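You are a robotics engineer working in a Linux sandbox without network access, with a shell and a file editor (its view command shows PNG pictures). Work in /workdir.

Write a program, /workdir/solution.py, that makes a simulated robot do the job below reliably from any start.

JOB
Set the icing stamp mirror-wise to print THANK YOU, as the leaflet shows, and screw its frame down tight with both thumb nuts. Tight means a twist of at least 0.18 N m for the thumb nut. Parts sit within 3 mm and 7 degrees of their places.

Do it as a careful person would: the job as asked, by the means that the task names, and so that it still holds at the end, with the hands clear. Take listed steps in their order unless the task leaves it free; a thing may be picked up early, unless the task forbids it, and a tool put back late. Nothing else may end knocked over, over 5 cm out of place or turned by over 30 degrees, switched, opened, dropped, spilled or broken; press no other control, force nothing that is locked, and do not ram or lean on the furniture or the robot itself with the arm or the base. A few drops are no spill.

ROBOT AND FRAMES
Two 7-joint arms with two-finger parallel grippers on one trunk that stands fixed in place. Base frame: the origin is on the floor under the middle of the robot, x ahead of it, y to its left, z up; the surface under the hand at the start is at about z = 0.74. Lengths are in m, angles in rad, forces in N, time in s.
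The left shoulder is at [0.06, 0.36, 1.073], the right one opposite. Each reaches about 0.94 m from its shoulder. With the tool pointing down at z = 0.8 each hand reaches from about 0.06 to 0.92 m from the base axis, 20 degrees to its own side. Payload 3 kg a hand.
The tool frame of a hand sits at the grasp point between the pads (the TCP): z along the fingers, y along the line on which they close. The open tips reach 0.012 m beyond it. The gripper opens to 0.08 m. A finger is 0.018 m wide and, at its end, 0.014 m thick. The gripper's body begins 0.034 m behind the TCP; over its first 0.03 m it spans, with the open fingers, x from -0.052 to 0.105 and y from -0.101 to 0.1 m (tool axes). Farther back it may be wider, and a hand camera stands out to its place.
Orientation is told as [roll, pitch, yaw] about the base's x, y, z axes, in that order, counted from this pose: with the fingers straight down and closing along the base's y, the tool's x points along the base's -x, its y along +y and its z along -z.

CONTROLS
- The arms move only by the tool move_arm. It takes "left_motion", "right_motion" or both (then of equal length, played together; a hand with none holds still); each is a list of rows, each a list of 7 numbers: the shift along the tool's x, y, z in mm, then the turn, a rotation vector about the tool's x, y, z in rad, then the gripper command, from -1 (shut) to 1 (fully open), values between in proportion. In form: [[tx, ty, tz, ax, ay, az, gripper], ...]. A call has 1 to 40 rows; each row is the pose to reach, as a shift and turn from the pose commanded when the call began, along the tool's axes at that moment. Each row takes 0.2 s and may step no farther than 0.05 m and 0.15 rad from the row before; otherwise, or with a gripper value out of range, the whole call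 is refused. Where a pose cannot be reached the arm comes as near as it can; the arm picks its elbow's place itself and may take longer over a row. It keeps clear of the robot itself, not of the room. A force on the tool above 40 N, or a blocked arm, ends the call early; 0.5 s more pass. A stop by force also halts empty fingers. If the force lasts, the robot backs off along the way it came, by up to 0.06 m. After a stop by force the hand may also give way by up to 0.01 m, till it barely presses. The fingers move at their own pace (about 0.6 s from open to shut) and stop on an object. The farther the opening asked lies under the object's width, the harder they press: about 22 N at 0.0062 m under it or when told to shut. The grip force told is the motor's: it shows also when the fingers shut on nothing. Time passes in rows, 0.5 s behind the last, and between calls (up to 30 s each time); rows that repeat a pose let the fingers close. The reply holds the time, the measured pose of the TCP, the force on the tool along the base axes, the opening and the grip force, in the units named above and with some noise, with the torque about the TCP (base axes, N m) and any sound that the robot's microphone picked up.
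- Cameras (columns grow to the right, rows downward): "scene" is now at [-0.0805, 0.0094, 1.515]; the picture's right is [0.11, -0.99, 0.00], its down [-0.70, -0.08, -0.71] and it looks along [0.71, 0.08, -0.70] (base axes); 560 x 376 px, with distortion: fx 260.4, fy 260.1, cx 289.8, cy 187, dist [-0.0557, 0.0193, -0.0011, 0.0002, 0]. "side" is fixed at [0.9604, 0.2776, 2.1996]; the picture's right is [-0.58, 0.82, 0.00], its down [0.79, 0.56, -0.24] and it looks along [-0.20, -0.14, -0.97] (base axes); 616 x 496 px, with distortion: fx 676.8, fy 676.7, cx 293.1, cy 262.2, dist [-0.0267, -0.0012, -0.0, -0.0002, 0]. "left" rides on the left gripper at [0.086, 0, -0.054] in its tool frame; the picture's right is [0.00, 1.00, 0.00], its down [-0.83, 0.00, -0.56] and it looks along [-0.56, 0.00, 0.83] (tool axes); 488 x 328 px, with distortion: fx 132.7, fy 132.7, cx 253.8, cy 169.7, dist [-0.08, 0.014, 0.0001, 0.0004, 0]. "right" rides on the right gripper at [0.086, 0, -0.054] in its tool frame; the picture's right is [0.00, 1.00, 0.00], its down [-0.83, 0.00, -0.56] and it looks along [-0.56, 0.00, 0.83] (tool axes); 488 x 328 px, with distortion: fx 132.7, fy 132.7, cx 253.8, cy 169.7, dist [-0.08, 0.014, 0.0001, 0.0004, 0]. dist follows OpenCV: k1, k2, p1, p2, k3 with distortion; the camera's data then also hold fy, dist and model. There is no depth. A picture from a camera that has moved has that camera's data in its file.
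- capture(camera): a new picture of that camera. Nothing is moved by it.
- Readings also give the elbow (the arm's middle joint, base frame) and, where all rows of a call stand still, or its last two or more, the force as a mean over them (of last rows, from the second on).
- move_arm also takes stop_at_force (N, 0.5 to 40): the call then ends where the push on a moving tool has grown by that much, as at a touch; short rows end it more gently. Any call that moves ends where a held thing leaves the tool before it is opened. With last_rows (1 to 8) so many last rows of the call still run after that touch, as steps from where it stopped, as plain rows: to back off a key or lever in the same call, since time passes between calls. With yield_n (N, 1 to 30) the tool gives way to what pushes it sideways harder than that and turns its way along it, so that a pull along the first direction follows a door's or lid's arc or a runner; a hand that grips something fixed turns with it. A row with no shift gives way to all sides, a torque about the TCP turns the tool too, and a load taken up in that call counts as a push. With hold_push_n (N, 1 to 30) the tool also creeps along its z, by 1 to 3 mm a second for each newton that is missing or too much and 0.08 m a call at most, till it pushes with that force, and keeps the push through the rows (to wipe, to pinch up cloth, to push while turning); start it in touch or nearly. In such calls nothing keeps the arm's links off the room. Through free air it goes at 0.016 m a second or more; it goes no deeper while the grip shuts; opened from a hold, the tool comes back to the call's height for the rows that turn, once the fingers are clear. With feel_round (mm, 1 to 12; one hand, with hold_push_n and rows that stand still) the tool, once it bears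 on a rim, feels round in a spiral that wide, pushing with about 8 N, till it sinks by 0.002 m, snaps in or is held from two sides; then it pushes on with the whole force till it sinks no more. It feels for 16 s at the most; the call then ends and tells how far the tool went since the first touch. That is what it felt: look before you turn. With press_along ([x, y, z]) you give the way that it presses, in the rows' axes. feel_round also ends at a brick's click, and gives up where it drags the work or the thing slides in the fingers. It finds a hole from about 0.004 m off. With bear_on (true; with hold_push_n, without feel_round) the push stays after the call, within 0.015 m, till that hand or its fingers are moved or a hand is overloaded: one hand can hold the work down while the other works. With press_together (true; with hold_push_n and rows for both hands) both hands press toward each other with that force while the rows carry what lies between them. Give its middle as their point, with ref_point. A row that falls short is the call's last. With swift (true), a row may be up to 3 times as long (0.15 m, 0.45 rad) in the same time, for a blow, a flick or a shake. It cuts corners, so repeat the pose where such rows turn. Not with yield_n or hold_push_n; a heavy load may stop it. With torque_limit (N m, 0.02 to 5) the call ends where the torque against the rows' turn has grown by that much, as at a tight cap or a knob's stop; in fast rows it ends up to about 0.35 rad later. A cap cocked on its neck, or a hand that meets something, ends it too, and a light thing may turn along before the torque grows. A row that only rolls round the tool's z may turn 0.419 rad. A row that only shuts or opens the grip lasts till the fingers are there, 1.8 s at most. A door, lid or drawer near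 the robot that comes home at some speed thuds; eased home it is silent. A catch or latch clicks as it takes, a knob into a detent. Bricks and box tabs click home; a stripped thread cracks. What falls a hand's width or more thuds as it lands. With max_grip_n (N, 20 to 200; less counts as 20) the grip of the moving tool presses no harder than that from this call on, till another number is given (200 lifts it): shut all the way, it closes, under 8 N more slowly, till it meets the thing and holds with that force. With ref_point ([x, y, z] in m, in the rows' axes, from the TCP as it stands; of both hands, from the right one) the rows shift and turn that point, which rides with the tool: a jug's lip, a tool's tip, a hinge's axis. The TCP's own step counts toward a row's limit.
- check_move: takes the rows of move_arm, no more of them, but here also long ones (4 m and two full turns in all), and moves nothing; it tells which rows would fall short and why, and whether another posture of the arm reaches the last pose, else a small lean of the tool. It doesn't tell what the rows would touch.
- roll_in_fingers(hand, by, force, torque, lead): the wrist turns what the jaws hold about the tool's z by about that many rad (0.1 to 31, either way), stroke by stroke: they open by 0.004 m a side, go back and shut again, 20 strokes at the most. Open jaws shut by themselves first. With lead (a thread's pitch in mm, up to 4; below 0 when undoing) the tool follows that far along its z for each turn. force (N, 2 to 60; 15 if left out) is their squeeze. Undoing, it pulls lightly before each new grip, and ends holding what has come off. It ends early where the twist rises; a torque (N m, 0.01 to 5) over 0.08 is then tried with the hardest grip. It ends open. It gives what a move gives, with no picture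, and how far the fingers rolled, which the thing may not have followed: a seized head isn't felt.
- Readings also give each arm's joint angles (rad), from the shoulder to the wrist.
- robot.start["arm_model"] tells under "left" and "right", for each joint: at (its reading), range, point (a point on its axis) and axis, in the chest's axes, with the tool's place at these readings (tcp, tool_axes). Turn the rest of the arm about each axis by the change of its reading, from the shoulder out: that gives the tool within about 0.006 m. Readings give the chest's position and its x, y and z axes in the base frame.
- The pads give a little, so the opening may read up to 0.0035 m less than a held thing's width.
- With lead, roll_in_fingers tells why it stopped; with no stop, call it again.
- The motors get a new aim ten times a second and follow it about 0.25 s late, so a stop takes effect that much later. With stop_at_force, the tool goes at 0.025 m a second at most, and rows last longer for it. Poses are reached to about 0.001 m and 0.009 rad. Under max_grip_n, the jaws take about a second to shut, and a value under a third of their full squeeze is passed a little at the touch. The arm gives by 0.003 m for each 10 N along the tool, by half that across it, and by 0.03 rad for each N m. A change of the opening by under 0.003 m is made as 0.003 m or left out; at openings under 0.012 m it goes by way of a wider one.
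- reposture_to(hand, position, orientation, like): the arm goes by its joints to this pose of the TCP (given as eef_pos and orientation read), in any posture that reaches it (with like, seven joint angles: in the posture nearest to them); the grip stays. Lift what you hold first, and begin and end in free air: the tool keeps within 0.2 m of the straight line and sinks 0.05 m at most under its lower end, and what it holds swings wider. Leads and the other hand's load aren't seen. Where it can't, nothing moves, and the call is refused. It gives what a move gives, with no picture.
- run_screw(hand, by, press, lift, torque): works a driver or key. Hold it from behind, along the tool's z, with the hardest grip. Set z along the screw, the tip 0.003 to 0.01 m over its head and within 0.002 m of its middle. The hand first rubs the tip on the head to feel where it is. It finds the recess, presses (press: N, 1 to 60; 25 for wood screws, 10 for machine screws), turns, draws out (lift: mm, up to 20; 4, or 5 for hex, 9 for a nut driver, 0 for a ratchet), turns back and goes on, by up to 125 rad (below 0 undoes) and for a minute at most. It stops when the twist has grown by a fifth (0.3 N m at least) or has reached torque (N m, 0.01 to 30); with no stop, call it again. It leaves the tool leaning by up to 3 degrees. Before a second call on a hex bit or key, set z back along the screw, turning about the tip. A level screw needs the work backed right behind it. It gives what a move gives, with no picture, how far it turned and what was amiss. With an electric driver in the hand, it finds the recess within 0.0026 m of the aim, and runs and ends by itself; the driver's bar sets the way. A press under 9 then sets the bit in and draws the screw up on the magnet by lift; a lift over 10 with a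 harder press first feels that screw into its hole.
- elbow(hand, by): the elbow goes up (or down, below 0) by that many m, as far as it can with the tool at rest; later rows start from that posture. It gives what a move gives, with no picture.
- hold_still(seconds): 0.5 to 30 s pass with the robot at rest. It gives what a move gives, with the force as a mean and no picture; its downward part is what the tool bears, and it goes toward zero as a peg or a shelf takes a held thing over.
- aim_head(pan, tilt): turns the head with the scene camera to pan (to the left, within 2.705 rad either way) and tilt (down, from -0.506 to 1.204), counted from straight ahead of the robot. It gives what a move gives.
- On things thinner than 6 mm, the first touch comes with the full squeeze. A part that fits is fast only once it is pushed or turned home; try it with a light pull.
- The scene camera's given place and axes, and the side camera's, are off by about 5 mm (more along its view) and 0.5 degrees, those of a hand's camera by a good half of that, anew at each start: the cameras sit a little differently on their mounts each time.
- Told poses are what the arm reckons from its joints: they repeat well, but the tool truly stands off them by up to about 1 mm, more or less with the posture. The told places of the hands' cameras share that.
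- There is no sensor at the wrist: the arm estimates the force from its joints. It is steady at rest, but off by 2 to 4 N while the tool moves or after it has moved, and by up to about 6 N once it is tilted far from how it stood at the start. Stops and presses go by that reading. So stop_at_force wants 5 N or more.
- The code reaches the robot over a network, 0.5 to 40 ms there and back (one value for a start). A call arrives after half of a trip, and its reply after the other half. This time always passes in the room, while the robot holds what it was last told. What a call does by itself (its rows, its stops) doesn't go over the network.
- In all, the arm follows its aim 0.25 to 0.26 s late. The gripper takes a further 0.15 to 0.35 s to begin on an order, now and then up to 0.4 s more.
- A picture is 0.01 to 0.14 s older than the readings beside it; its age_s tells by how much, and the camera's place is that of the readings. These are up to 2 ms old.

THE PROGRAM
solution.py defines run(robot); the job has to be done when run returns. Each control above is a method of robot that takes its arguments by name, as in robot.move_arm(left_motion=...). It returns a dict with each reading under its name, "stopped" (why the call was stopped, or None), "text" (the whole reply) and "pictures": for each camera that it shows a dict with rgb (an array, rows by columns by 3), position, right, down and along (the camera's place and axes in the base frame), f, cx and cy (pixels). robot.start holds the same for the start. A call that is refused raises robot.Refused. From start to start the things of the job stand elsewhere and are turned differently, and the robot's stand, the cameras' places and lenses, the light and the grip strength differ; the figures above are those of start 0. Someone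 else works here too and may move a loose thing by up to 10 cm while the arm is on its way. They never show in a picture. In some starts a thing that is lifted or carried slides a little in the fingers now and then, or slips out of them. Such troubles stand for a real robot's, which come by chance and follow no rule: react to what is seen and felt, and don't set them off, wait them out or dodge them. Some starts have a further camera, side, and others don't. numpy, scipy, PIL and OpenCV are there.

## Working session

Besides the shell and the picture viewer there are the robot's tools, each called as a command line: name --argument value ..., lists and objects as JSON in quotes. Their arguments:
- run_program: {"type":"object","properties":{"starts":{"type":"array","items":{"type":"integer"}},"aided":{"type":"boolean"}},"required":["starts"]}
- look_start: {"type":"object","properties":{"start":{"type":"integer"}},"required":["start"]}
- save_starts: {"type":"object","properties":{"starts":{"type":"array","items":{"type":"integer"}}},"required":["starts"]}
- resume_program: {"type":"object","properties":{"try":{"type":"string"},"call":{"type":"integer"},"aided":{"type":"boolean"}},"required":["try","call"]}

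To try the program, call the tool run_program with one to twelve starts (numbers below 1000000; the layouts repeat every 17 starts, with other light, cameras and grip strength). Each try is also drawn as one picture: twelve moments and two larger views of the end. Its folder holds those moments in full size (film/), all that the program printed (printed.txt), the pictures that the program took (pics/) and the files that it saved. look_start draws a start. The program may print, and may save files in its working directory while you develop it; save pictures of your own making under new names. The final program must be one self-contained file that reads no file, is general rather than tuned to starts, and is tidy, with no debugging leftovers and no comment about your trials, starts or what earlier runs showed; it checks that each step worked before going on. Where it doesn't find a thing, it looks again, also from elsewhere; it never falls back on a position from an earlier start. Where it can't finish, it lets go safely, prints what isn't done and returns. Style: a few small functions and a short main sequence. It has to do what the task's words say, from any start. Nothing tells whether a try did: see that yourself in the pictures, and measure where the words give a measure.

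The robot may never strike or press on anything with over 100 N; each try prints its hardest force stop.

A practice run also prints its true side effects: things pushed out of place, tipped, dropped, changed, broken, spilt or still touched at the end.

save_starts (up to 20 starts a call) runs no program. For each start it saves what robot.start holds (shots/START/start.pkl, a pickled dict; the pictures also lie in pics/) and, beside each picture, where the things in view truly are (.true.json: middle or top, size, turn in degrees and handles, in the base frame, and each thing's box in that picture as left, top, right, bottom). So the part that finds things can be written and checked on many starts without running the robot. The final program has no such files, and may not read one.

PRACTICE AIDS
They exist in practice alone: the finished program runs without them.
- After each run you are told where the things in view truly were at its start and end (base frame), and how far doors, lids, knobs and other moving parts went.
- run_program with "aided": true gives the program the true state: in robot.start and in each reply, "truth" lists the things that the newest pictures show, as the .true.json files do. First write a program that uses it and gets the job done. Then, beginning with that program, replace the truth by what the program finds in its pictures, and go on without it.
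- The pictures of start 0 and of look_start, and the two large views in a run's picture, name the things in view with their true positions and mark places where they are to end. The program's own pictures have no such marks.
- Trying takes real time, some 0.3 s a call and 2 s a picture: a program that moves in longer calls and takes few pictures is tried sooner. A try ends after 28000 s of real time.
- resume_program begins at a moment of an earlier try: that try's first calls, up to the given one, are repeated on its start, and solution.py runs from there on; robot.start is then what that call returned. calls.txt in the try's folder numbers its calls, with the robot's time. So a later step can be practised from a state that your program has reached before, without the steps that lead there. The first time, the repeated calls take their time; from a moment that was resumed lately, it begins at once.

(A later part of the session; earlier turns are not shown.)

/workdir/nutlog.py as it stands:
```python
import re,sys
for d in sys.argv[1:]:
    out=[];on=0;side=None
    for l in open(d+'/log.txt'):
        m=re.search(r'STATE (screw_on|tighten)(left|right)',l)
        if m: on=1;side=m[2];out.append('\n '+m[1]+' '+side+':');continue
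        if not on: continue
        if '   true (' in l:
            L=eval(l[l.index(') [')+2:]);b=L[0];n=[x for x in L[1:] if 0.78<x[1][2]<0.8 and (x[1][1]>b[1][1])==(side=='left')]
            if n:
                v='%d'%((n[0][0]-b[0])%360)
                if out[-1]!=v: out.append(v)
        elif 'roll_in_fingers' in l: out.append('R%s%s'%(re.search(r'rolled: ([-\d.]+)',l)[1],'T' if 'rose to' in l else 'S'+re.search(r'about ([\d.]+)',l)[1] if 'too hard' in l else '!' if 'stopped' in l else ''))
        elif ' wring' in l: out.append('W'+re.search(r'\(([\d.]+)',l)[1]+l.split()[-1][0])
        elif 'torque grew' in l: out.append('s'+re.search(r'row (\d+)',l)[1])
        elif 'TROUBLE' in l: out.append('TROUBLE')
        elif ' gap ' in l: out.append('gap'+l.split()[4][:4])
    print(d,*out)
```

```bash
cd /workdir; ls runs/028_start3; grep -n -E "TROUBLE|ELBOW|SLID|spot_frame" runs/028_start3/log.txt | head -80; python nutlog.py runs/028_start3
```

```text
calls.txt
film
film.png
log.txt
pics
printed.txt
solution.py
state_0.pkl
state_109.pkl
state_187.pkl
state_213.pkl
state_237.pkl
state_25.pkl
state_264.pkl
state_286.pkl
state_290.pkl
state_357.pkl
state_362.pkl
state_394.pkl
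state_469.pkl
state_526.pkl
state_55.pkl
state_81.pkl
views.pkl
2:[1 855s]     ELBOW elbow [0.3439, 0.248, 1.1889] [-0.0459, -0.486, 1.3549] [0.7275, 0.0084, 0.8356] [0.4201, -0.4005, 1.0808]
3:[2 857s]     ELBOW move_arm [0.324, 0.2619, 1.239] [-0.0459, -0.486, 1.3549] [0.6932, 0.0455, 0.8349] [0.4201, -0.4004, 1.0808]
5:[4 858s]     ELBOW elbow [0.324, 0.2619, 1.239] [-0.0459, -0.486, 1.3549] [0.6932, 0.0454, 0.8349] [0.4201, -0.4005, 1.0808]
6:[5 860s]     ELBOW move_arm [0.26, 0.2671, 1.3141] [-0.0459, -0.486, 1.3549] [0.5587, 0.0451, 0.8351] [0.42, -0.4005, 1.0808]
9:[7 861s]     ELBOW elbow [0.26, 0.2671, 1.3141] [-0.0459, -0.486, 1.3549] [0.5588, 0.0451, 0.835] [0.4201, -0.4006, 1.0808]
10:[8 862s]     ELBOW move_arm [0.26, 0.2671, 1.3141] [-0.0459, -0.486, 1.3549] [0.5596, 0.0453, 0.8351] [0.4201, -0.4005, 1.0808]
11:[9 864s]     ELBOW move_arm [0.2849, 0.2549, 1.285] [-0.0459, -0.486, 1.3549] [0.5597, 0.0457, 0.7804] [0.4202, -0.4005, 1.0807]
12:[10 865s]     ELBOW move_arm [0.2849, 0.2538, 1.2849] [-0.0459, -0.486, 1.3549] [0.5597, 0.0455, 0.7799] [0.4201, -0.4005, 1.0808]
13:[11 866s]     ELBOW move_arm [0.2849, 0.2538, 1.2849] [-0.0459, -0.486, 1.3549] [0.5596, 0.0455, 0.7799] [0.4201, -0.4005, 1.0808]
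15:[12 867s]     ELBOW move_arm [0.2598, 0.2679, 1.3142] [-0.0459, -0.486, 1.3549] [0.5588, 0.0456, 0.8346] [0.4204, -0.4005, 1.0807]
16:[13 868s]     ELBOW elbow [0.2598, 0.2679, 1.3142] [-0.0459, -0.486, 1.3549] [0.5589, 0.0455, 0.8348] [0.4202, -0.4004, 1.0808]
17:[14 870s]     ELBOW move_arm [0.2952, 0.2639, 1.279] [-0.0459, -0.486, 1.3549] [0.6331, 0.0446, 0.8349] [0.4202, -0.4005, 1.0808]
18:[15 871s]     ELBOW move_arm [0.2952, 0.2639, 1.279] [-0.0459, -0.486, 1.3549] [0.6331, 0.0446, 0.835] [0.4201, -0.4005, 1.0808]
19:[16 872s]     ELBOW move_arm [0.2952, 0.2639, 1.279] [-0.0459, -0.486, 1.3549] [0.6331, 0.0446, 0.8349] [0.4201, -0.4005, 1.0808]
21:[17 872s] TROUBLE in lay_frame dropped
24:[18 873s]     ELBOW elbow [0.2952, 0.2639, 1.279] [-0.0459, -0.486, 1.3549] [0.6331, 0.0446, 0.8349] [0.4201, -0.4005, 1.0808]
25:[19 875s]     ELBOW move_arm [0.203, 0.2898, 1.3582] [-0.0459, -0.486, 1.3549] [0.5753, 0.0849, 0.9484] [0.4202, -0.4006, 1.0807]
26:[20 877s]     ELBOW move_arm [0.143, 0.317, 1.3861] [-0.0459, -0.486, 1.3549] [0.5392, 0.1095, 1.0195] [0.4201, -0.4005, 1.0808]
27:[22 880s]     ELBOW move_arm [-0.052, 0.4052, 1.377] [-0.0459, -0.486, 1.3549] [0.4192, 0.3996, 1.0793] [0.4201, -0.4004, 1.0808]
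29:[25 884s]  spot_frame (682.9 43.9 787.9 yaw -89.9 tilt 21.7) 0.94 stamp frame [0.682, 0.044, 0.79] yaw -90.0 tilt 22;
30:[25 884s] TROUBLE in locate a part of the stamp is not where it was seen
39:[48 921s]  spot_frame (609.8 45.1 767.0 yaw -90.1 tilt 0.0) 0.96 stamp frame [0.61, 0.045, 0.771] yaw -90.0 tilt 0;
59:[73 954s] TROUBLE in lay_frame dropped
62:[77 961s]     ELBOW move_arm [-0.053, 0.4481, 1.3669] [-0.0441, -0.3302, 1.3811] [0.4174, 0.3984, 1.0801] [0.4207, -0.3999, 1.0805]
63:[78 961s]     ELBOW move_arm [-0.053, 0.4481, 1.3669] [-0.0441, -0.3302, 1.3811] [0.4175, 0.3984, 1.0801] [0.4207, -0.4001, 1.0805]
64:[79 962s]     ELBOW move_arm [-0.0509, 0.448, 1.3669] [-0.0441, -0.3302, 1.3811] [0.4199, 0.4002, 1.0802] [0.4207, -0.4, 1.0805]
65:[80 965s]     ELBOW move_arm [-0.0509, 0.448, 1.3669] [0.1911, -0.3369, 1.3709] [0.4199, 0.4004, 1.0802] [0.6198, -0.1899, 1.0209]
67:[81 965s]  spot_frame (722.5 45.9 799.6 yaw -89.7 tilt 0.8) 0.78 stamp frame [0.724, 0.046, 0.803] yaw -90.0 tilt 0;
68:[81 965s] TROUBLE in locate a part of the stamp is not where it was seen
70:[82 970s]     ELBOW move_arm [-0.0509, 0.448, 1.3669] [-0.044, -0.3258, 1.3809] [0.4199, 0.4002, 1.0802] [0.4201, -0.4004, 1.0807]
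71:[83 971s]     ELBOW elbow [-0.0511, 0.4291, 1.3721] [-0.044, -0.3258, 1.3809] [0.42, 0.4004, 1.0802] [0.4201, -0.4004, 1.0808]
78:[101 996s]     ELBOW move_arm [-0.048, 0.469, 1.3611] [-0.044, -0.3258, 1.3809] [0.4196, 0.3998, 1.0805] [0.4203, -0.4002, 1.0807]
79:[102 999s]     ELBOW move_arm [-0.048, 0.469, 1.3611] [0.168, -0.3301, 1.3798] [0.4196, 0.4, 1.0806] [0.5801, -0.1501, 1.0196]
81:[103 999s]  spot_frame (609.6 44.4 767.0 yaw -90.6 tilt 0.0) 0.96 stamp frame [0.61, 0.044, 0.771] yaw -91.0 tilt 0;
84:[104 1002s]     ELBOW move_arm [-0.0491, 0.4689, 1.3609] [0.3512, -0.218, 1.1162] [0.4194, 0.4003, 1.0806] [0.7448, 0.044, 0.8349]
85:[106 1003s]     ELBOW elbow [-0.0481, 0.469, 1.3611] [0.3441, -0.207, 1.1209] [0.4196, 0.3999, 1.0806] [0.7449, 0.0438, 0.8353]
86:[107 1006s]     ELBOW move_arm [-0.0481, 0.469, 1.3611] [0.3437, -0.204, 1.1181] [0.4195, 0.3999, 1.0806] [0.7328, 0.0651, 0.8349]
87:[108 1007s]     ELBOW move_arm [-0.0491, 0.4691, 1.3611] [0.3431, -0.2011, 1.1129] [0.4195, 0.4, 1.0806] [0.725, 0.0788, 0.8346]
100:[110 1010s]     ELBOW move_arm [-0.048, 0.4689, 1.3613] [0.158, -0.3319, 1.3831] [0.42, 0.4001, 1.0802] [0.5556, -0.1877, 0.9707]
101:[111 1013s]     ELBOW move_arm [-0.048, 0.4689, 1.3613] [-0.043, -0.327, 1.381] [0.4197, 0.3999, 1.0804] [0.4205, -0.4007, 1.0804]
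107:[127 1031s] TROUBLE in lay_frame dropped
110:[131 1038s]     ELBOW move_arm [-0.0482, 0.455, 1.3661] [-0.043, -0.327, 1.381] [0.4218, 0.4004, 1.0805] [0.4207, -0.4001, 1.0807]
111:[132 1040s]     ELBOW move_arm [-0.0482, 0.455, 1.3661] [0.1679, -0.33, 1.3799] [0.4221, 0.4007, 1.0805] [0.5803, -0.15, 1.0201]
113:[133 1040s]  spot_frame (643.3 44.9 767.0 yaw -89.2 tilt 0.0) 0.92 stamp frame [0.641, 0.044, 0.776] yaw -90.0 tilt 5;
117:[134 1043s]     ELBOW move_arm [-0.0482, 0.455, 1.3661] [0.2859, -0.3041, 1.302] [0.4222, 0.4004, 1.0805] [0.6319, -0.0758, 0.8752]
118:[136 1044s]     ELBOW elbow [-0.0482, 0.455, 1.3661] [0.2729, -0.2761, 1.3059] [0.422, 0.4005, 1.0805] [0.6318, -0.0755, 0.8753]
119:[137 1046s]     ELBOW move_arm [-0.0482, 0.455, 1.3661] [0.251, -0.3419, 1.337] [0.4221, 0.4003, 1.0806] [0.6329, -0.2761, 0.8761]
120:[138 1047s]     ELBOW move_arm [-0.0482, 0.455, 1.3661] [0.251, -0.3419, 1.337] [0.4221, 0.4004, 1.0805] [0.633, -0.276, 0.8761]
121:[139 1048s]     ELBOW move_arm [-0.0482, 0.455, 1.3661] [0.2499, -0.342, 1.338] [0.422, 0.4004, 1.0806] [0.6307, -0.2754, 0.8746]
122:[141 1050s]     ELBOW move_arm [-0.0482, 0.455, 1.3661] [0.333, -0.337, 1.2513] [0.422, 0.4004, 1.0806] [0.7706, -0.2753, 0.875]
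123:[143 1052s]     ELBOW move_arm [-0.0482, 0.455, 1.3661] [0.3442, -0.2573, 1.1959] [0.422, 0.4003, 1.0806] [0.7704, -0.0747, 0.8747]
124:[145 1054s]     ELBOW move_arm [-0.0482, 0.455, 1.3661] [0.3422, -0.2839, 1.22] [0.4219, 0.4002, 1.0806] [0.747, -0.0753, 0.8748]
125:[146 1055s]     ELBOW elbow [-0.0482, 0.455, 1.3661] [0.3422, -0.2839, 1.22] [0.422, 0.4002, 1.0806] [0.747, -0.0752, 0.8748]
126:[147 1058s]     ELBOW move_arm [-0.0482, 0.455, 1.3661] [0.3412, -0.3112, 1.2321] [0.4221, 0.4002, 1.0806] [0.7253, -0.0747, 0.8744]
127:[148 1059s]     ELBOW elbow [-0.0482, 0.455, 1.3661] [0.3369, -0.3, 1.236] [0.422, 0.4002, 1.0806] [0.7254, -0.0748, 0.8748]
128:[149 1061s]     ELBOW move_arm [-0.0482, 0.455, 1.3661] [0.3351, -0.3179, 1.244] [0.4222, 0.4002, 1.0805] [0.7084, -0.0756, 0.8743]
129:[151 1062s]     ELBOW elbow [-0.0482, 0.455, 1.3661] [0.3301, -0.3061, 1.2491] [0.4222, 0.4002, 1.0805] [0.7084, -0.0755, 0.8745]
130:[152 1064s]     ELBOW move_arm [-0.0482, 0.455, 1.3661] [0.3028, -0.387, 1.29] [0.4222, 0.4004, 1.0804] [0.7087, -0.2754, 0.8751]
131:[154 1065s]     ELBOW elbow [-0.0482, 0.455, 1.3661] [0.2991, -0.3551, 1.296] [0.4222, 0.4007, 1.0803] [0.7087, -0.2756, 0.8751]
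132:[155 1067s]     ELBOW move_arm [-0.0482, 0.455, 1.3661] [0.3611, -0.347, 1.199] [0.4222, 0.4005, 1.0804] [0.8186, -0.2755, 0.8747]
133:[157 1069s]     ELBOW move_arm [-0.0482, 0.455, 1.3661] [0.366, -0.2569, 1.1232] [0.4222, 0.4005, 1.0804] [0.8141, -0.0765, 0.8741]
134:[159 1072s]     ELBOW move_arm [-0.0482, 0.455, 1.3661] [0.2389, -0.3141, 1.342] [0.4223, 0.4005, 1.0803] [0.6623, -0.2009, 0.9531]
135:[160 1074s]     ELBOW move_arm [-0.0482, 0.455, 1.3661] [0.0839, -0.3628, 1.399] [0.4223, 0.4005, 1.0803] [0.5258, -0.3128, 1.0238]
136:[161 1076s]     ELBOW move_arm [-0.0482, 0.455, 1.3661] [-0.049, -0.3669, 1.381] [0.4222, 0.4004, 1.0804] [0.4197, -0.3999, 1.0801]
147:[204 1133s]     ELBOW move_arm [-0.0479, 0.4251, 1.3739] [-0.049, -0.3669, 1.381] [0.4221, 0.4003, 1.0806] [0.4199, -0.3998, 1.08]
148:[205 1134s]     ELBOW move_arm [-0.0479, 0.4251, 1.3739] [-0.049, -0.3669, 1.381] [0.4224, 0.4003, 1.0815] [0.4199, -0.4, 1.08]
149:[206 1135s]     ELBOW move_arm [-0.0509, 0.4259, 1.373] [-0.049, -0.3669, 1.381] [0.4197, 0.3992, 1.0797] [0.42, -0.4, 1.08]
150:[207 1137s]     ELBOW move_arm [-0.0509, 0.4259, 1.373] [0.165, -0.3231, 1.3799] [0.4199, 0.3994, 1.0795] [0.5798, -0.15, 1.0194]
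152:[208 1137s]  spot_frame (610.4 44.2 767.0 yaw -90.3 tilt 0.0) 0.96 stamp frame [0.61, 0.044, 0.771] yaw -90.0 tilt 0;
155:[209 1141s]     ELBOW move_arm [-0.0509, 0.4259, 1.373] [0.3459, -0.2098, 1.1211] [0.4198, 0.3995, 1.0795] [0.7455, 0.044, 0.8348]
156:[211 1143s]     ELBOW move_arm [-0.0509, 0.4259, 1.373] [0.346, -0.209, 1.1181] [0.4199, 0.3992, 1.0796] [0.733, 0.064, 0.8349]
157:[212 1145s]     ELBOW move_arm [-0.0499, 0.426, 1.3731] [0.344, -0.204, 1.1109] [0.4199, 0.3992, 1.0796] [0.7246, 0.0784, 0.8348]
170:[214 1146s]     ELBOW elbow [-0.0512, 0.4259, 1.3731] [0.338, -0.1941, 1.1148] [0.4195, 0.4001, 1.0796] [0.725, 0.0783, 0.8344]
171:[215 1150s]     ELBOW move_arm [-0.0512, 0.4259, 1.3731] [0.157, -0.3272, 1.383] [0.4196, 0.3997, 1.0797] [0.5561, -0.1869, 0.9712]
172:[216 1153s]     ELBOW move_arm [-0.0512, 0.4259, 1.3731] [-0.0488, -0.3681, 1.3809] [0.4196, 0.3997, 1.0796] [0.4191, -0.3999, 1.0798]
178:[231 1171s] TROUBLE in lay_frame dropped
181:[235 1178s]     ELBOW move_arm [-0.0501, 0.4439, 1.369] [-0.0488, -0.3681, 1.3809] [0.4198, 0.3995, 1.08] [0.4196, -0.3999, 1.08]
182:[236 1181s]     ELBOW move_arm [-0.0511, 0.4439, 1.368] [0.1451, -0.3189, 1.3859] [0.4193, 0.3995, 1.0796] [0.5405, -0.11, 1.0195]
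184:[237 1181s]  spot_frame (699.4 42.8 783.1 yaw -89.6 tilt 17.2) 0.83 stamp frame [0.699, 0.043, 0.786] yaw -90.0 tilt 16;
185:[237 1181s] TROUBLE in locate a part of the stamp is not where it was seen
runs/028_start3 
 screw_on left: gapinf 144 R19.722 89 R18.012T 118 gap-1.2 
 screw_on right: gapinf 104 103 R15.708 283 R16.406 64 R6.667T 79 gap-1.3 
 tighten left: 118 119 s10 118 s8 120 s8 W0.22T 122 s9 120 s10 119 s12 W0.35T 113 gap-1.3 
 tighten right: 79 s7 79 s19 69 s7 W0.22T 69 s8 68 s8 67 s7 W0.35T 67 gap-1.9
```

```bash
cd /workdir; cat src/a_base.py src/b_shapes.py src/d_move.py
```

```text
"""Sets the icing stamp mirror-wise to THANK YOU and screws its frame down."""
import itertools
from collections import namedtuple
from contextlib import suppress
from functools import lru_cache, reduce

import cv2
import numpy as np
from scipy import ndimage
from scipy.spatial.transform import Rotation

MM = 0.001
UP = np.array([0.0, 0.0, 1.0])
DOWN = np.diag([-1.0, 1.0, -1.0])
CORNERS = np.array(list(itertools.product((-1, 1), repeat=3)))


# ---------------------------------------------------------------- geometry

def rot(vector):
    return Rotation.from_rotvec(vector).as_matrix()


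def rotvec(matrix):
    return Rotation.from_matrix(matrix).as_rotvec()


def spin(angle):
    return rot(np.multiply.outer(angle, UP))


def dot(a, b):
    return np.einsum("...k,...k", a, b)


def unit(v):
    return v / np.sqrt(dot(v, v) + 1e-24)[..., None]


def wrap(angle):
    return (angle + np.pi) % (2 * np.pi) - np.pi


def swing(a, b):
    """The smallest turn, as a rotation vector, that takes direction a to b."""
    axis = np.cross(a, b)
    return unit(axis + 1e-11) * np.arctan2(np.linalg.norm(axis), np.dot(a, b))


def pose(position=(0, 0, 0), rotation=np.eye(3)):
    T = np.zeros(np.broadcast_shapes(np.shape(position)[:-1], np.shape(rotation)[:-2]) + (4, 4))
    T[..., :3, :3], T[..., :3, 3], T[..., 3, 3] = rotation, position, 1
    return T


def step(six):
    return pose(six[:3], rot(six[3:]))


def inverse(T):
    return np.linalg.inv(T)


def carry(T, points):
    return np.asarray(points) @ np.swapaxes(T[..., :3, :3], -1, -2) + (T[..., None, :3, 3] if T.ndim > 2 else T[:3, 3])


def moved(T, shift):
    return pose(shift) @ T


def heading(T):
    return np.arctan2(T[1, 0], T[0, 0])


def tilt(T):
    return np.arccos(np.clip(T[2, 2], -1, 1))


def apart(A, B):
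    return np.linalg.norm(A[:3, 3] - B[:3, 3])


Box = namedtuple("Box", "pose half")


def box(x, y, z):
    """A box from its spans along the three axes, in mm."""
    spans = np.array([x, y, z]) * MM
    return Box(pose(spans.mean(1)), np.ptp(spans, axis=1) / 2)


def placed(T, boxes):
    return [Box(T @ b.pose, b.half) for b in boxes]


def corners_of(boxes):
    return np.concatenate([carry(T, CORNERS * half) for T, half in boxes])


def crossing(solid, start, ray, margin):
    """At which multiples of their length rays enter and leave a box."""
    T, half = solid
    start, ray = (start - T[:3, 3]) @ T[:3, :3], ray @ T[:3, :3] + 1e-12
    middle, reach = -start / ray, (half + margin) / abs(ray)
    return reduce(np.maximum, (middle - reach).T).T, reduce(np.minimum, (middle + reach).T).T


def hidden(eye, points, boxes):
    """Which points lie behind one of the boxes, seen from the eye."""
    result = np.zeros(np.broadcast_shapes(eye.shape, points.shape)[:-1], bool)
    for solid in boxes:
        enter, leave = crossing(solid, eye, points - eye, -0.2 * MM)
        result |= (enter < leave) & (enter < 1) & (leave > 0)
    return result


# ---------------------------------------------------------------- the things' shapes (mm)

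TABLE, BOARD_TOP = 0.740, 0.752

# Mixes of red, green and blue in which a part stands out brighter than what is round it.
LIGHT, DARK, PALE = (0, 1, 0), (0, -1, 0), (1, 0, 0)
TEAL, BLUE, YELLOW, STEEL, WOOD = (-0.7, 1, -0.3), (-1, 0, 1), (0.5, 0.5, -1), (1, 0.5, -1), (1, 0, -1)

# Points on a part's edges, each with the normals of the two faces that meet there, and what may hide them.
Edges = namedtuple("Edges", "colour points along first second length blinds")
Shape = namedtuple("Shape", "parts boxes")


def oblong(half_x, half_y, x=0, y=0):
    return np.array([[-1, -1], [1, -1], [1, 1], [-1, 1]]) * [half_x, half_y] + [x, y]


def ring(radius, corners=24):
    angles = np.arange(corners) * 2 * np.pi / corners
    return radius * np.c_[np.cos(angles), np.sin(angles)]


def prism(colour, outlines, low, high, spacing, blinds=(), axes=(0, 1, 2)):
    """The edges of a prism. Its outlines run anticlockwise, those of its holes clockwise."""
    rows = []

    def add(a, b, first, second):
        length = np.linalg.norm(b - a)
        count = max(1, round(length / spacing))
        for k in range(count):
            rows.append([*(a + (b - a) * (k + 0.5) / count), *(b - a) / length, *first, *second, length / count])

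    for outline in outlines:
        corners = np.c_[outline, np.zeros(len(outline))]
        walls = unit(np.cross(np.roll(corners, -1, 0) - corners, UP))
        for a, b, wall, last in zip(corners, np.roll(corners, -1, 0), walls, np.roll(walls, 1, 0)):
            add(a + high * UP, b + high * UP, UP, wall)
            add(a + low * UP, b + low * UP, -UP, wall)
            if np.cross(last, wall)[2] > 0 and high - low > spacing:
                add(a + low * UP, a + high * UP, last, wall)
    rows = np.array(rows)
    points, along, first, second = (rows[:, 3 * k + np.array(axes)] for k in range(4))
    return Edges(colour, points * MM, along, first, second, rows[:, 12] * MM, blinds)


PITCH, ROW, STUD = 23, 22, 94
POCKETS = [oblong(10.5, 13.5, PITCH * i, ROW * j)[::-1] for i in range(-2, 3) for j in (-1, 1)]
WINDOWS = [oblong(56.7, 10.5, 0, ROW * j)[::-1] for j in (-1, 1)]

# The board, the block and the frame have their origin in the middle of their top face.
BOARD = Shape([prism(BLUE, [oblong(300, 165)], -12, 0, 12)], [box((-300, 300), (-165, 165), (-12, 0))])
BLOCK_BOXES = [box((-111, 111), (-52, 52), (-24, -4)), box((-108, 108), (-49, -35.5), (-4, 0)),
               box((-108, 108), (35.5, 49), (-4, 0)), *(box((x - 3, x + 3), (-3, 3), (-4, 15)) for x in (-STUD, STUD))]
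BLOCK = Shape([prism(TEAL, [oblong(108, 49)], -4, 0, 4, BLOCK_BOXES), prism(TEAL, POCKETS, -10, 0, 4, BLOCK_BOXES)],
              BLOCK_BOXES)
LIPS = [box((-55, 55), (y - 1.5, y + 1.5), (-2.5, 12.5)) for y in (-50.5, 50.5)]
FRAME = Shape([prism(PALE, [oblong(108, 52), *WINDOWS], -2.5, 0, 4, LIPS)], LIPS)
PLATE = box((-108, 108), (-52, 52), (-2.5, 0))
BLOCK_TOP, FRAME_TOP = 0.7766, 0.767
FRAME_SEAT = pose(2.9 * MM * UP)

# A nut has its origin in its middle and z along its thread.
THREAD_PITCH = 1.0
NUT_BOXES = [Box(pose(rotation=spin(a)), np.array([12.4, 5.1, 5.5]) * MM) for a in np.arange(4) * np.pi / 4]
NUT = Shape([prism(YELLOW, [ring(13.4)], -5.5, 5.5, 12), prism(PALE, [ring(2.9, 12)[::-1]], -5.5, 5.5, 12)], NUT_BOXES)

# A tile has its origin in the middle of its body, z toward the glyph and y toward the glyph's top.
STROKES = {
    "T": [[(-6, 6.7), (6, 6.7)], [(0, 6.7), (0, -6.7)]],
    "H": [[(-5.5, -6.7), (-5.5, 6.7)], [(5.5, -6.7), (5.5, 6.7)], [(-5.5, 0), (5.5, 0)]],
    "A": [[(-6.2, -6.7), (0, 6.9), (6.2, -6.7)], [(-4, -2.4), (4, -2.4)], [(0, -2), (0, 5)]],
    "N": [[(-5.5, 6.7), (-5.5, -6.7), (5.5, 6.7), (5.5, -6.7)]],
    "K": [[(5.2, -6.7), (5.2, 6.7)], [(-5.5, 6.9), (5, -1.5)], [(-5.8, -6.8), (2, 0.6)]],
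    "Y": [[(-5.8, 6.8), (0, 0), (5.8, 6.8)], [(0, 0), (0, -6.8)]],
    "O": [[(5.5 * np.sin(a), 6.9 * np.cos(a)) for a in np.linspace(0, 2 * np.pi, 13)]],
    "U": [[(-5.3, 6.7), (-5.3, -1), (-4, -4.7), (0, -6.4), (4, -4.7), (5.3, -1), (5.3, 6.7)]],
    "heart": [[(0, -5.7), (6.2, 2.5), (5.6, 5.2), (3.3, 6), (0, 4), (-3.3, 6), (-5.6, 5.2), (-6.2, 2.5), (0, -5.7)]],
}
TILE_SECTION = np.array([[-13, -10], [13, -10], [13, -6], [10, -6], [10, 10], [-10, 10], [-10, -6], [-13, -6]])
TILE_BOXES = [box((-10, 10), (-10, 10), (-10, 10)), box((-10, 10), (-13, 13), (-10, -6)),
              box((-7, 7), (-8, 8), (10, 13.5))]
TILE = Shape([prism(LIGHT, [TILE_SECTION], -10, 10, 2.5, TILE_BOXES, axes=(2, 0, 1))], TILE_BOXES)


def glyph_picture(name):
    """A glyph as it stands on its tile, at 16 pixels a mm, with x down the rows."""
    canvas = np.zeros((288, 288), np.uint8)
    lines = [np.int32(np.round(np.array(line)[:, ::-1] * 16 + 143.5)) for line in STROKES[name]]
    cv2.polylines(canvas, lines, False, 255, 45)
    return cv2.fillPoly(canvas, lines, 255) if name == "heart" else canvas


def glyph_outlines(name):
    contours, _ = cv2.findContours(glyph_picture(name), cv2.RETR_CCOMP, cv2.CHAIN_APPROX_NONE)
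    return [(cv2.approxPolyDP(contour, 4, True)[:, 0, ::-1] - 143.5) / 16 for contour in contours]


def lettered(outlines):
    return Shape([*TILE.parts, prism(DARK, outlines, 10, 13.5, 2, TILE_BOXES[:2])], TILE_BOXES)


SHAPES = {name: lettered(glyph_outlines(name)) for name in STROKES}
SHAPES.update(tile=lettered([oblong(6.5, 7.5)]), cube=TILE, nut=NUT)

# The ways in which a tile rests on a flat top: upright, on a flush side, on a flange and on its glyph.
RESTS = [rot(np.radians(v)) for v in ((0, 0, 0), (0, 90, 0), (101, 0, 0), (180, 0, 0))]

# The glyphs and their seats on the block as the leaflet shows them, from the robot's left: the far row first.
TYPE = [(glyph, pose([PITCH * (k - 2) * MM, ROW * row * MM, 5.4 * MM]))
        for row, glyphs in ((1, "K N A H T"), (-1, "heart U O Y heart")) for k, glyph in enumerate(glyphs.split())]

# What shows of the block under the frame: its wooden base and the glyphs.
LETTERING = [outline + seat[:2, 3] / MM for glyph, seat in TYPE for outline in glyph_outlines(glyph)]
STAMP = Shape([prism(WOOD, [oblong(111, 52)], -24, -4, 2, placed(FRAME_SEAT, [PLATE, *LIPS])),
               prism(DARK, LETTERING, 15.4, 18.9, 4)], BLOCK_BOXES)


# ---------------------------------------------------------------- moving

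CRUISE = 0.835  # With the grasp point this high, a hand and its load clear everything on the table.

# A shut hand in its tool frame.
FINGER = [box((-9.5, 9.5), (0, 14.5), (-8, 12.3)), box((-9.5, 9.5), (0, 27), (-40, -8))]
FINGERS = FINGER + placed(pose(rotation=spin(np.pi)), FINGER)
PALM = [box((-35, 35), (-102, 102), (-70, -34)), box((-54, -35), (-60, 60), (-80, -44))]
CAMERA = [box((35, 106), (-40, 40), (-85, -49))]
HAND_CORNERS = corners_of(FINGERS + PALM + CAMERA)


class Trouble(Exception):
    """A step did not work out."""


class Failure(Exception):
    """A step did not work out, however often it was tried."""


def tool(position, yaw=0.0, lean=(0, 0, 0)):
    return pose(position, rot(lean) @ spin(yaw) @ DOWN)


def lean_and_yaw(T):
    lean = swing(-UP, T[:3, 2])
    return lean, heading(rot(-lean) @ T[:3, :3] @ DOWN)


def raised(T, height=CRUISE):
    """Tool poses, lifted to where the whole hand is clear of the things on the table."""
    lowest = carry(T, HAND_CORNERS)[..., 2].min(-1)
    lift = np.maximum(np.maximum(height - T[..., 2, 3], 0.806 - lowest), 0)
    return moved(T, np.multiply.outer(lift, UP))


class Arm:
    """One arm with its gripper and camera."""

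    def __init__(self, robot, name):
        self.robot, self.name, self.side = robot, name, 1 if name == "left" else -1
        self.readings = robot.start
        self.shoulder = np.add(robot.start["chest position"], robot.start["arm_model"][name]["point"][1])
        self.eye = carry(inverse(self.at), robot.start["pictures"][name]["position"])
        self.home = tool([0.42, 0.4 * self.side, 1.08])
        self.aim, self.opening, self.mount = self.at, 0.08, np.zeros(6)

    def read(self, what):
        return self.readings[f"{self.name}_{what}"]

    @property
    def at(self):
        return pose(self.read("eef_pos"), Rotation.from_euler("xyz", self.read("orientation")).as_matrix() @ DOWN)

    @property
    def hand(self):
        """The fingers and the palm as they stand."""
        fingers = [Box(moved(T, [0, np.sign(T[1, 3]) * self.read("width") / 2, 0]), half) for T, half in FINGERS]
        return placed(self.at, fingers + PALM)

    def posture(self, T):
        """The wrist's centre and the last joint's angle at tool poses."""
        x, z = T[..., :3, 0], T[..., :3, 2]
        flange = T[..., :3, 3] - 0.207 * z
        offset = unit(np.cross(np.cross(z, flange - self.shoulder), z))
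        roll = self.side * np.arctan2((z * np.cross(offset, x)).sum(-1), -(offset * x).sum(-1))
        return flange - 0.088 * offset, wrap(roll + np.pi / 4) - np.pi / 4

    def overreach(self, T):
        return np.maximum(np.linalg.norm(self.posture(T)[0] - self.shoulder, axis=-1) - 0.715, 0)

    def strain(self, T):
        """How far, in about mm, tool poses lie beyond what the arm can do."""
        wrist, roll = self.posture(T)
        twisted = abs(roll + np.pi / 4) - 2.74 + 0.3 * np.hypot(T[..., 0, 2], T[..., 1, 2])
        return (self.overreach(T) + np.maximum(0.865 - wrist[..., 2], 0)) / MM + 100 * np.maximum(twisted, 0)

    def path(self, T):
        """Even steps to a pose, turning the way that the last joint allows."""
        (lean, yaw), (end_lean, end_yaw) = lean_and_yaw(self.aim), lean_and_yaw(T)
        joint = self.read("joint angles")[6]
        roll = self.side * (self.posture(T)[1] - joint - wrap(self.posture(self.aim)[1] - joint))
        turn, shift = roll + wrap(end_yaw - yaw - roll), T[:3, 3] - self.aim[:3, 3]
        count = 1 + int(max(np.linalg.norm(shift) / 0.035, np.hypot(np.linalg.norm(end_lean - lean), turn) / 0.125))
        share = np.arange(1, count + 1)[:, None] / count
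        return tool(self.aim[:3, 3] + share * shift, yaw + share[:, 0] * turn, lean + share * (end_lean - lean))

    def play(self, poses, **options):
        """Moves through poses and tells whether it got to the last."""
        for first in range(0, len(poses), 22):
            steps = inverse(self.aim) @ poses[first:first + 22]
            rows = np.c_[steps[:, :3, 3] / MM, rotvec(steps[:, :3, :3]), np.full(len(steps), self.opening / 0.04 - 1)]
            self.readings = self.robot.move_arm(**{f"{self.name}_motion": rows.tolist()}, **options)
            self.aim = self.aim @ steps[-1]
            if self.readings["stopped"] or apart(self.aim, self.at) > 0.008:
                self.aim = self.at
                return False
        return True

    def go(self, T, **options):
        return self.play(self.path(T), **options)

    def grip(self, opening):
        self.opening = opening
        self.play(self.aim[None])

    def roll(self, by, **options):
        """Turns a nut with the fingers and tells whether it came to a stop."""
        self.readings = self.robot.roll_in_fingers(hand=self.name, by=by, lead=np.sign(by) * THREAD_PITCH, **options)
        self.aim, self.opening = self.at, self.read("width") if self.read("width") > 0.03 else 0
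        return bool(self.readings["stopped"])

    def rise(self):
        if self.aim[2, 3] < CRUISE - 0.015 and not self.go(raised(self.aim)) and self.readings["stopped"]:
            raise Trouble(f"the {self.name} hand was stopped as it rose: {self.readings['stopped']}")

    def mind_elbow(self):
        """Raises an elbow that has drifted to one side, where it would come near the walls."""
        across = unit(np.cross(UP, self.posture(self.at)[0] - self.shoulder))
        if abs(across @ (self.read("elbow") - self.shoulder)) > 0.025:
            self.readings = self.robot.elbow(hand=self.name, by=0.3)

    def travel(self, T):
        """Rises, goes across to a pose in free air and comes to rest there."""
        self.rise()
        poses = raised(self.path(T), 0)
        inward = unit((self.shoulder - poses[:, :3, 3]) * [1, 1, 0])
        poses[:-1, :3, 3] += (inward * self.overreach(poses)[:, None])[:-1]
        for leg in np.array_split(np.concatenate([poses, poses[[-1, -1]]]), 1 + len(poses) // 12):
            self.mind_elbow()
            if not self.play(leg):
                raise Trouble(f"the {self.name} hand did not get to its place: {self.readings['stopped']}")
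        if apart(self.aim, self.at) > 2 * MM:
            self.settle(poses[-1], 2 * MM)

    def settle(self, T, tolerance=0.35 * MM):
        """Goes the short way to a pose and makes up for the arm's small misses."""
        self.go(T)
        for _ in range(3):
            if apart(T, self.at) > tolerance:
                self.aim = self.at
                self.go(T)

    def park(self):
        if apart(self.aim, self.home) > 0.02:
            self.travel(self.home)

    def look(self):
        picture = self.robot.capture(camera=self.name)["pictures"][self.name]
        return View(picture, carry(self.at, self.eye), self.mount, self.hand)

    def look_at(self, point, yaw, beyond, height):
        """A view from about the pose that has the grasp point a little beyond a point."""
        turn, ease = (grid.ravel() for grid in np.meshgrid(np.arange(-2, 3) * 0.25, np.arange(20)))
        spots = [*point[:2], height] + beyond * spin(yaw + turn)[:, :, 0]
        outward = unit((spots - self.shoulder) * [1, 1, 0]) * ease[:, None]
        poses = raised(tool(spots - 0.004 * outward, yaw + turn, 0.03 * np.cross(outward, UP)), 0)
        self.opening = 0.08
        self.travel(poses[np.argmin(10 * self.strain(poses) + ease + 20 * abs(turn))])
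        return self.look()

    def look_round(self, point, stations, height):
        """Views of a point from several sides, each given by its turn from the arm's direction and the way beyond."""
        radial = np.arctan2(*(point - self.shoulder)[1::-1])
        nearer = self.read("joint angles")[6] > -1.5
        return [self.look_at(point, radial - self.side * turn, beyond, height)
                for turn, beyond in (stations if nearer else stations[::-1])]
```

```bash
cd /workdir; cat src/g_job.py
```

```text
# ---------------------------------------------------------------- the job

NUDGES = np.array([(0, 0), (1, 0), (-1, 0), (0, 1), (0, -1)]) * 1.3 * MM
NUT_OPENING, NUT_DOWN = 35 * MM, 1.5 * MM
TWIST = 0.25  # N m. It is over the 0.18 that is asked, because the arm feels a twist only roughly.


def seats_of(kind, seat):
    """A seat on the block, and its half turn if the thing looks the same that way round."""
    return [seat, seat @ pose(rotation=spin(np.pi))][:2 if kind in ("H", "N", "O") else 1]


def take(arm, grasp):
    """Grips a thing and gives its pose in the tool frame."""
    arm.opening = grasp.opening
    arm.travel(raised(grasp.tool))
    if not arm.go(grasp.tool, stop_at_force=12) and apart(arm.at, grasp.tool) > 4 * MM:
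        raise Trouble("the fingers met something on their way down")
    arm.settle(grasp.tool, MM)
    arm.grip(0)
    if arm.read("width") < grasp.width / 2:
        raise Trouble("the fingers shut on nothing")
    return moved(grasp.held, carry(inverse(arm.at), grasp.tool[:3, 3]) * [1, 0, 1])


def holding(arm):
    return arm.opening == 0 and arm.read("width") > 1.5 * MM


def put_down(arm, thing, held, release):
    """Lets go of a thing on the board and notes how it will lie."""
    arm.travel(raised(release))
    arm.go(moved(release, 0.5 * MM * UP), stop_at_force=8)
    T, faces = arm.at @ held, thing.handling.faces
    face = T[:3, :3] @ faces[np.argmax(faces @ T[2, :3])]
    thing.pose = pose([*T[:2, 3], BOARD_TOP + 0.009], rot(swing(face, UP)) @ T[:3, :3])
    arm.grip(arm.read("width") + 16 * MM)
    arm.rise()


def after_slide(view, arm, thing, held):
    """A held thing's pose in the tool frame, allowing for how far it is seen to have slid down in the fingers."""
    slides = np.arange(-3, 10) * MM
    slide = slides[agreement([view], SHAPES[thing.kind], arm.at @ moved(held, np.outer(slides, UP))).argmax()]
    return moved(held, (slide - 0.5 * MM) * UP) if slide > 2.5 * MM else held


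def fit(scene, arm, thing, held, seats):
    """Lowers the thing in the hand into its seat on the block and lets go."""
    seat = min(seats, key=lambda seat: arm.strain(scene.block @ seat @ inverse(held)))
    arm.travel(raised(scene.block @ seat @ inverse(held)))
    view = arm.look()
    held = after_slide(view, arm, thing, held)
    view.blinds += placed(arm.at @ held, SHAPES[thing.kind].boxes)
    scene.locate_block([view])
    goal = scene.block @ seat @ inverse(held)
    for nudge in NUDGES:
        aim = goal @ pose([*nudge, 0])
        if not arm.go(moved(aim, 8 * MM * UP), stop_at_force=10):
            break
        arm.settle(moved(aim, 8 * MM * UP))
        arm.go(moved(aim, -0.5 * MM * UP), stop_at_force=12)
        if holding(arm) and arm.at[2, 3] < goal[2, 3] + 2 * MM:
            thing.pose = scene.block @ seat
            arm.grip(arm.read("width") + 8 * MM)
            return arm.rise()
    raise Trouble(f"the {thing.kind} did not go into its place")


def seated(scene, thing, seats):
    if thing.kind == "nut":
        return apart(thing.pose, scene.block @ seats[0]) < 4 * MM and tilt(thing.pose) < 0.1
    return any(apart(thing.pose, scene.block @ seat) < 2 * MM and tilt(thing.pose) < 0.1
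               and abs(wrap(heading(thing.pose) - heading(scene.block @ seat))) < 0.1 for seat in seats)


def looks_like(views, kind, T):
    return (yellowness(views, T) if kind == "nut" else likeness(views, kind, T)) > 0.5


def check_seat(scene, arm, thing, seats):
    """Looks at a thing that was just let go of in its seat."""
    view = arm.look()
    scene.locate_block([view])
    others = scene.boxes_round(thing.pose[:3, 3], thing)
    thing.pose = refine([view], SHAPES[thing.kind], thing.pose, FLAT, others)
    return looks_like([view], thing.kind, thing.pose) and seated(scene, thing, seats)


def let_go(arm):
    """Frees a hand. What it holds is first lowered till it rests."""
    if holding(arm):
        arm.go(pose([*arm.aim[:2, 3], TABLE + 0.016], arm.aim[:3, :3]), stop_at_force=8)
        arm.grip(arm.read("width") + 8 * MM)
    arm.rise()


def persist(scene, attempt, *arguments):
    """Repeats an attempt till it tells of success. After a trouble it frees the hands and looks round afresh."""
    troubles = []
    for _ in range(20):
        try:
            if attempt(scene, *arguments):
                return
        except Trouble as trouble:
            troubles.append(trouble)
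            if len(troubles) > 6:
                break
            with suppress(Trouble):
                for arm in scene.arms:
                    let_go(arm)
                overview(scene, SHIFTS[len(troubles) % 3])
                if len(troubles) % 3 == 0:
                    survey(scene, 0.02)
    raise Failure(troubles[-1] if troubles else "the step did not come out right in many tries")


def handle(scene, thing, kind, seats, fitters):
    """Takes a thing to its seat if one grasp will do, else to a better place. Tells whether it is seated."""
    goals = [scene.block @ seat for seat in seats]
    grasps, relief = grasps_of(thing, scene.relief(thing)), scene.relief(thing, without=thing)
    plan = plan_fitting(thing, grasps, goals, [arm for arm in scene.arms if arm in fitters])
    if thing.kind != kind or plan.cost > 15:
        regrasp = plan_regrasp(thing, grasps, relief, goals, scene.arms, fitters)
        plan = regrasp if thing.kind != kind or regrasp.cost < plan.cost else plan
    if plan.cost > 200:
        raise Trouble(f"the {kind} lies where it cannot be gripped")
    arm = scene.use(plan.arm)
    held = take(arm, plan.grasp)
    try:
        if plan.release is not None:
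            put_down(arm, thing, held, plan.release)
            return False
        fit(scene, arm, thing, held, seats)
    except Trouble:
        thing.pose = pose([*arm.at[:2, 3], scene.ground(arm.at[:3, 3]) + 0.011])
        if holding(arm):
            grasp = Grasps(*(np.array([column]) for column in plan.grasp._replace(held=held)))
            put_down(arm, thing, held, plan_regrasp(thing, grasp, relief, goals, [arm], fitters).release)
        raise
    return check_seat(scene, arm, thing, seats)


def bring(scene, kind, seat, fitters):
    """Finds a tile or a nut and takes it one move toward its seat on the block. Tells whether it is there."""
    seats = seats_of(kind, seat)
    thing = find(scene, kind, [scene.block @ seat for seat in seats])
    if not (thing.kind == kind and seated(scene, thing, seats) or handle(scene, thing, kind, seats, fitters)):
        return False
    scene.loose.remove(thing)
    scene.fitted.append((kind, seat))
    return True


def draw_block_near(scene):
    """Slides the block toward the robot till every pocket is in reach of an upright hand."""
    def strain(block):
        holds = Thing(0, "tile", None).fitting_holds
        return max(min(fitting_strain(arm, holds, [block @ seat]).min() for arm in scene.arms) for _, seat in TYPE)

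    for _ in range(3):
        if strain(scene.block @ pose([0, 3 * MM, 0])) == 0:
            return
        gap = -carry(inverse(scene.block) @ scene.frame, CORNERS * PLATE.half)[:, 1].max() - 0.052
        ways = np.arange(0, max(min(gap - 0.006, 0.04), MM), MM)
        way = min(ways, key=lambda way: strain(scene.block @ pose([0, 8 * MM - way, 0])))
        if way < 2 * MM:
            return
        arm = scene.use(scene.arm_on(scene.block[1, 3]))
        hook = tool([0, -ROW * MM, 9.3 * MM], np.pi / 2)
        arm.opening = 0.0775
        arm.travel(raised(scene.block @ hook))
        scene.locate_block([arm.look()])
        if arm.go(scene.block @ hook, stop_at_force=8):
            arm.go(scene.block @ moved(hook, [0, -way - 4 * MM, 0]), stop_at_force=15)
            scene.block = pose([*(arm.at @ inverse(moved(hook, [0, -4 * MM, 0])))[:2, 3], BLOCK_TOP], scene.block[:3, :3])
            arm.go(scene.block @ hook)
        arm.rise()
        scene.locate_block([arm.look()])


def check_type(scene):
    """Looks at every tile on the block. Those that do not seem as the leaflet shows them count as loose again."""
    views = scene.use(scene.arms[0]).look_round(scene.block[:3, 3], [(0, 0.0), (np.pi / 2, 0.04)], CRUISE)
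    scene.locate_block(views)
    fitted, scene.fitted = scene.fitted, []
    for kind, seat in fitted:
        if looks_like(views, kind, scene.block @ seat):
            scene.fitted.append((kind, seat))
        else:
            scene.loose.append(Thing(SURE, kind, scene.block @ seat))


def fill_pockets(scene):
    for glyph, seat in TYPE:
        if not any(apart(seat, filled) < MM for _, filled in scene.fitted):
            persist(scene, bring, glyph, seat, list(scene.arms))


def set_type(scene):
    """Fills the far row and then the near row, looks them over and puts right what is amiss."""
    fill_pockets(scene)
    check_type(scene)
    fill_pockets(scene)
    return True


def hover(scene, arm, spot, opening):
    """Takes a hand over a spot on the block and looks where the block is."""
    arm.opening = opening
    arm.travel(raised(scene.block @ spot))
    view = arm.look()
    scene.locate_block([view])
    return view


def frame_seated(scene, arm, expected):
    """Looks where the frame is, and tells whether it lies flat on the block."""
    scene.frame = locate([arm.look()], FRAME, expected, slack=FREE)
    return apart(scene.frame, scene.block @ FRAME_SEAT) < 4 * MM and tilt(scene.frame) < 0.035


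def lower_frame(scene, arm, held):
    """Lowers the frame in the hand over the tiles and the studs. Tells whether it went home."""
    arm.travel(raised(scene.block @ FRAME_SEAT @ inverse(held)))
    for nudge in NUDGES:
        scene.frame = locate([arm.look()], FRAME, arm.at @ held, slack=FREE)
        held = inverse(arm.at) @ scene.frame
        goal = scene.block @ FRAME_SEAT @ pose([*nudge, 0]) @ inverse(held)
        arm.settle(moved(goal, 24 * MM * UP))
        arm.go(goal, stop_at_force=8)
        if frame_seated(scene, arm, arm.at @ held):
            return True
        arm.rise()
    return False


def take_frame(scene, arm, lip):
    arm.opening = 14 * MM
    arm.travel(raised(scene.frame @ lip))
    scene.frame = locate([arm.look()], FRAME, scene.frame, slack=FREE if tilt(scene.frame) else FLAT)
    return take(arm, Grasps(scene.frame @ lip, inverse(lip), 14 * MM, 3 * MM, 0))


def lay_frame(scene):
    """Lays the frame on the block, held by its near lip. If it has fallen or will not go home, it goes back first."""
    arm = scene.use(scene.arm_on(scene.frame_rest[1, 3]))
    lip = tool([0, -50.5 * MM, 13 * MM], np.pi / 2 * (1 - arm.side))
    fallen = apart(scene.frame, scene.frame_rest) > 15 * MM or tilt(scene.frame) > 0.1
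    if not fallen:
        hover(scene, arm, FRAME_SEAT @ lip, 14 * MM)
    held = take_frame(scene, arm, lip)
    if not fallen and lower_frame(scene, arm, held):
        arm.grip(7.5 * MM)
        arm.rise()
        scene.framed = frame_seated(scene, arm, scene.frame)
        return scene.framed
    arm.travel(raised(scene.frame_rest @ lip))
    let_go(arm)
    overview(scene, 0)
    scene.frame_rest = scene.frame
    set_type(scene)
    return False


def stud_of(arm):
    """Where a nut rests on the stud at an arm's end of the block, before it is turned."""
    return pose([-arm.side * STUD * MM, 0, 14.8 * MM], spin(np.pi / 2))


def nut_gap(scene, arm):
    """How far the nut at an arm's end of the block stands off the frame. Infinite if there is no nut."""
    view = hover(scene, scene.use(arm), stud_of(arm) @ tool([0, 0, 0]), NUT_OPENING)
    halfway = scene.block @ moved(stud_of(arm), -3 * MM * UP)
    nut = refine([view], NUT, halfway, np.array([0.5, 0.5, 5, 0, 0, 0]) * MM, radii=(5, 3, 2, 1.5))
    return nut[2, 3] - 5.5 * MM - scene.frame[2, 3] if merit([view], "nut", nut) > POSSIBLE else np.inf


def reach_for_nut(scene, arm):
    """Puts an arm's fingers round its nut, while the other bears down on the frame so that the block cannot turn."""
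    holder = scene.use(scene.arm_on(-arm.side))
    spot = tool([arm.side * 95 * MM, -34 * MM, 18.5 * MM], np.pi / 2 * (1 + arm.side))
    hover(scene, holder, spot, 0)
    holder.go(scene.block @ spot, stop_at_force=8)
    holder.play(np.array([holder.aim] * 5), hold_push_n=12, bear_on=True)
    holder.aim = holder.at
    scene.arms.reverse()
    spot = stud_of(arm) @ tool([0, 0, 6 * MM])
    hover(scene, arm, spot, NUT_OPENING)
    if not arm.go(scene.block @ spot, stop_at_force=10) and apart(arm.at, scene.block @ spot) > 3 * MM:
        raise Trouble("the fingers met something on their way down to the nut")


def centre_on_nut(scene, arm, height, yaw):
    """Sets the open fingers afresh round the nut, since the block gives a little as the nut is turned."""
    arm.opening = NUT_OPENING
    arm.go(tool([*arm.aim[:2, 3], BLOCK_TOP + height], yaw))
    arm.mind_elbow()
    scene.locate_block([arm.look()])
    arm.settle(tool([*(scene.block @ stud_of(arm))[:2, 3], BLOCK_TOP + height], yaw), 0.6 * MM)


def screw_on(scene, arm):
    """Puts a nut on the stud at an arm's end of the block and runs it down. One that binds is turned back."""
    if nut_gap(scene, arm) == np.inf:
        scene.fitted = [(kind, seat) for kind, seat in scene.fitted if apart(seat, stud_of(arm)) > MM]
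        persist(scene, bring, "nut", stud_of(arm), [arm])
    reach_for_nut(scene, arm)
    for _ in range(4):
        centre_on_nut(scene, arm, 21 * MM, 0)
        if arm.roll(20, torque=TWIST):
            break
    gap = nut_gap(scene, arm)
    if NUT_DOWN < gap < np.inf:
        reach_for_nut(scene, arm)
        arm.roll(-20)
        let_go(arm)
    return gap < NUT_DOWN


def wring(scene, arm, twist, stops, strokes):
    """Turns a nut in slow strokes with the full grip, till so many of them have met a twist. Tells whether they did."""
    for _ in range(strokes):
        centre_on_nut(scene, arm, 19 * MM, 0.4)
        arm.opening = 0
        stops -= not arm.play(arm.aim @ pose(rotation=spin(0.05 * np.r_[[0] * 5, 1:17])), torque_limit=twist)
        arm.grip(NUT_OPENING)
        if not stops:
            break
    return not stops


def tighten(scene, arm):
    """Draws a nut up tight, and then as much further as the grip allows, short of harm."""
    reach_for_nut(scene, arm)
    if not wring(scene, arm, TWIST - 0.03, 3, 10):
        return False
    wring(scene, arm, TWIST + 0.1, 3, 12)
    return nut_gap(scene, arm) < NUT_DOWN


def prepare(scene):
    """Finds everything, and brings the block into reach."""
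    overview(scene, 0)
    scene.frame_rest = scene.frame
    for arm in list(scene.arms):
        calibrate(scene, arm)
    draw_block_near(scene)
    survey(scene, 0)
    scene.frame_rest = scene.frame
    return True


def run(robot):
    scene = Scene(robot)
    left, right = scene.arms
    steps = [("finding the stamp", prepare), ("setting the tiles", set_type), ("laying the frame", lay_frame),
             ("screwing on the left nut", screw_on, left), ("screwing on the right nut", screw_on, right),
             ("tightening the left nut", tighten, left), ("tightening the right nut", tighten, right)]
    try:
        while steps:
            persist(scene, *steps[0][1:])
            steps.pop(0)
        print("Done: the stamp is set and screwed down.")
    except (Failure, robot.Refused) as failure:
        print(f"Stopped, because {failure}. Not done: {', '.join(name for name, *_ in steps)}.")
    for arm in scene.arms:
        with suppress(Trouble, robot.Refused):
            let_go(arm)
            arm.park()
```

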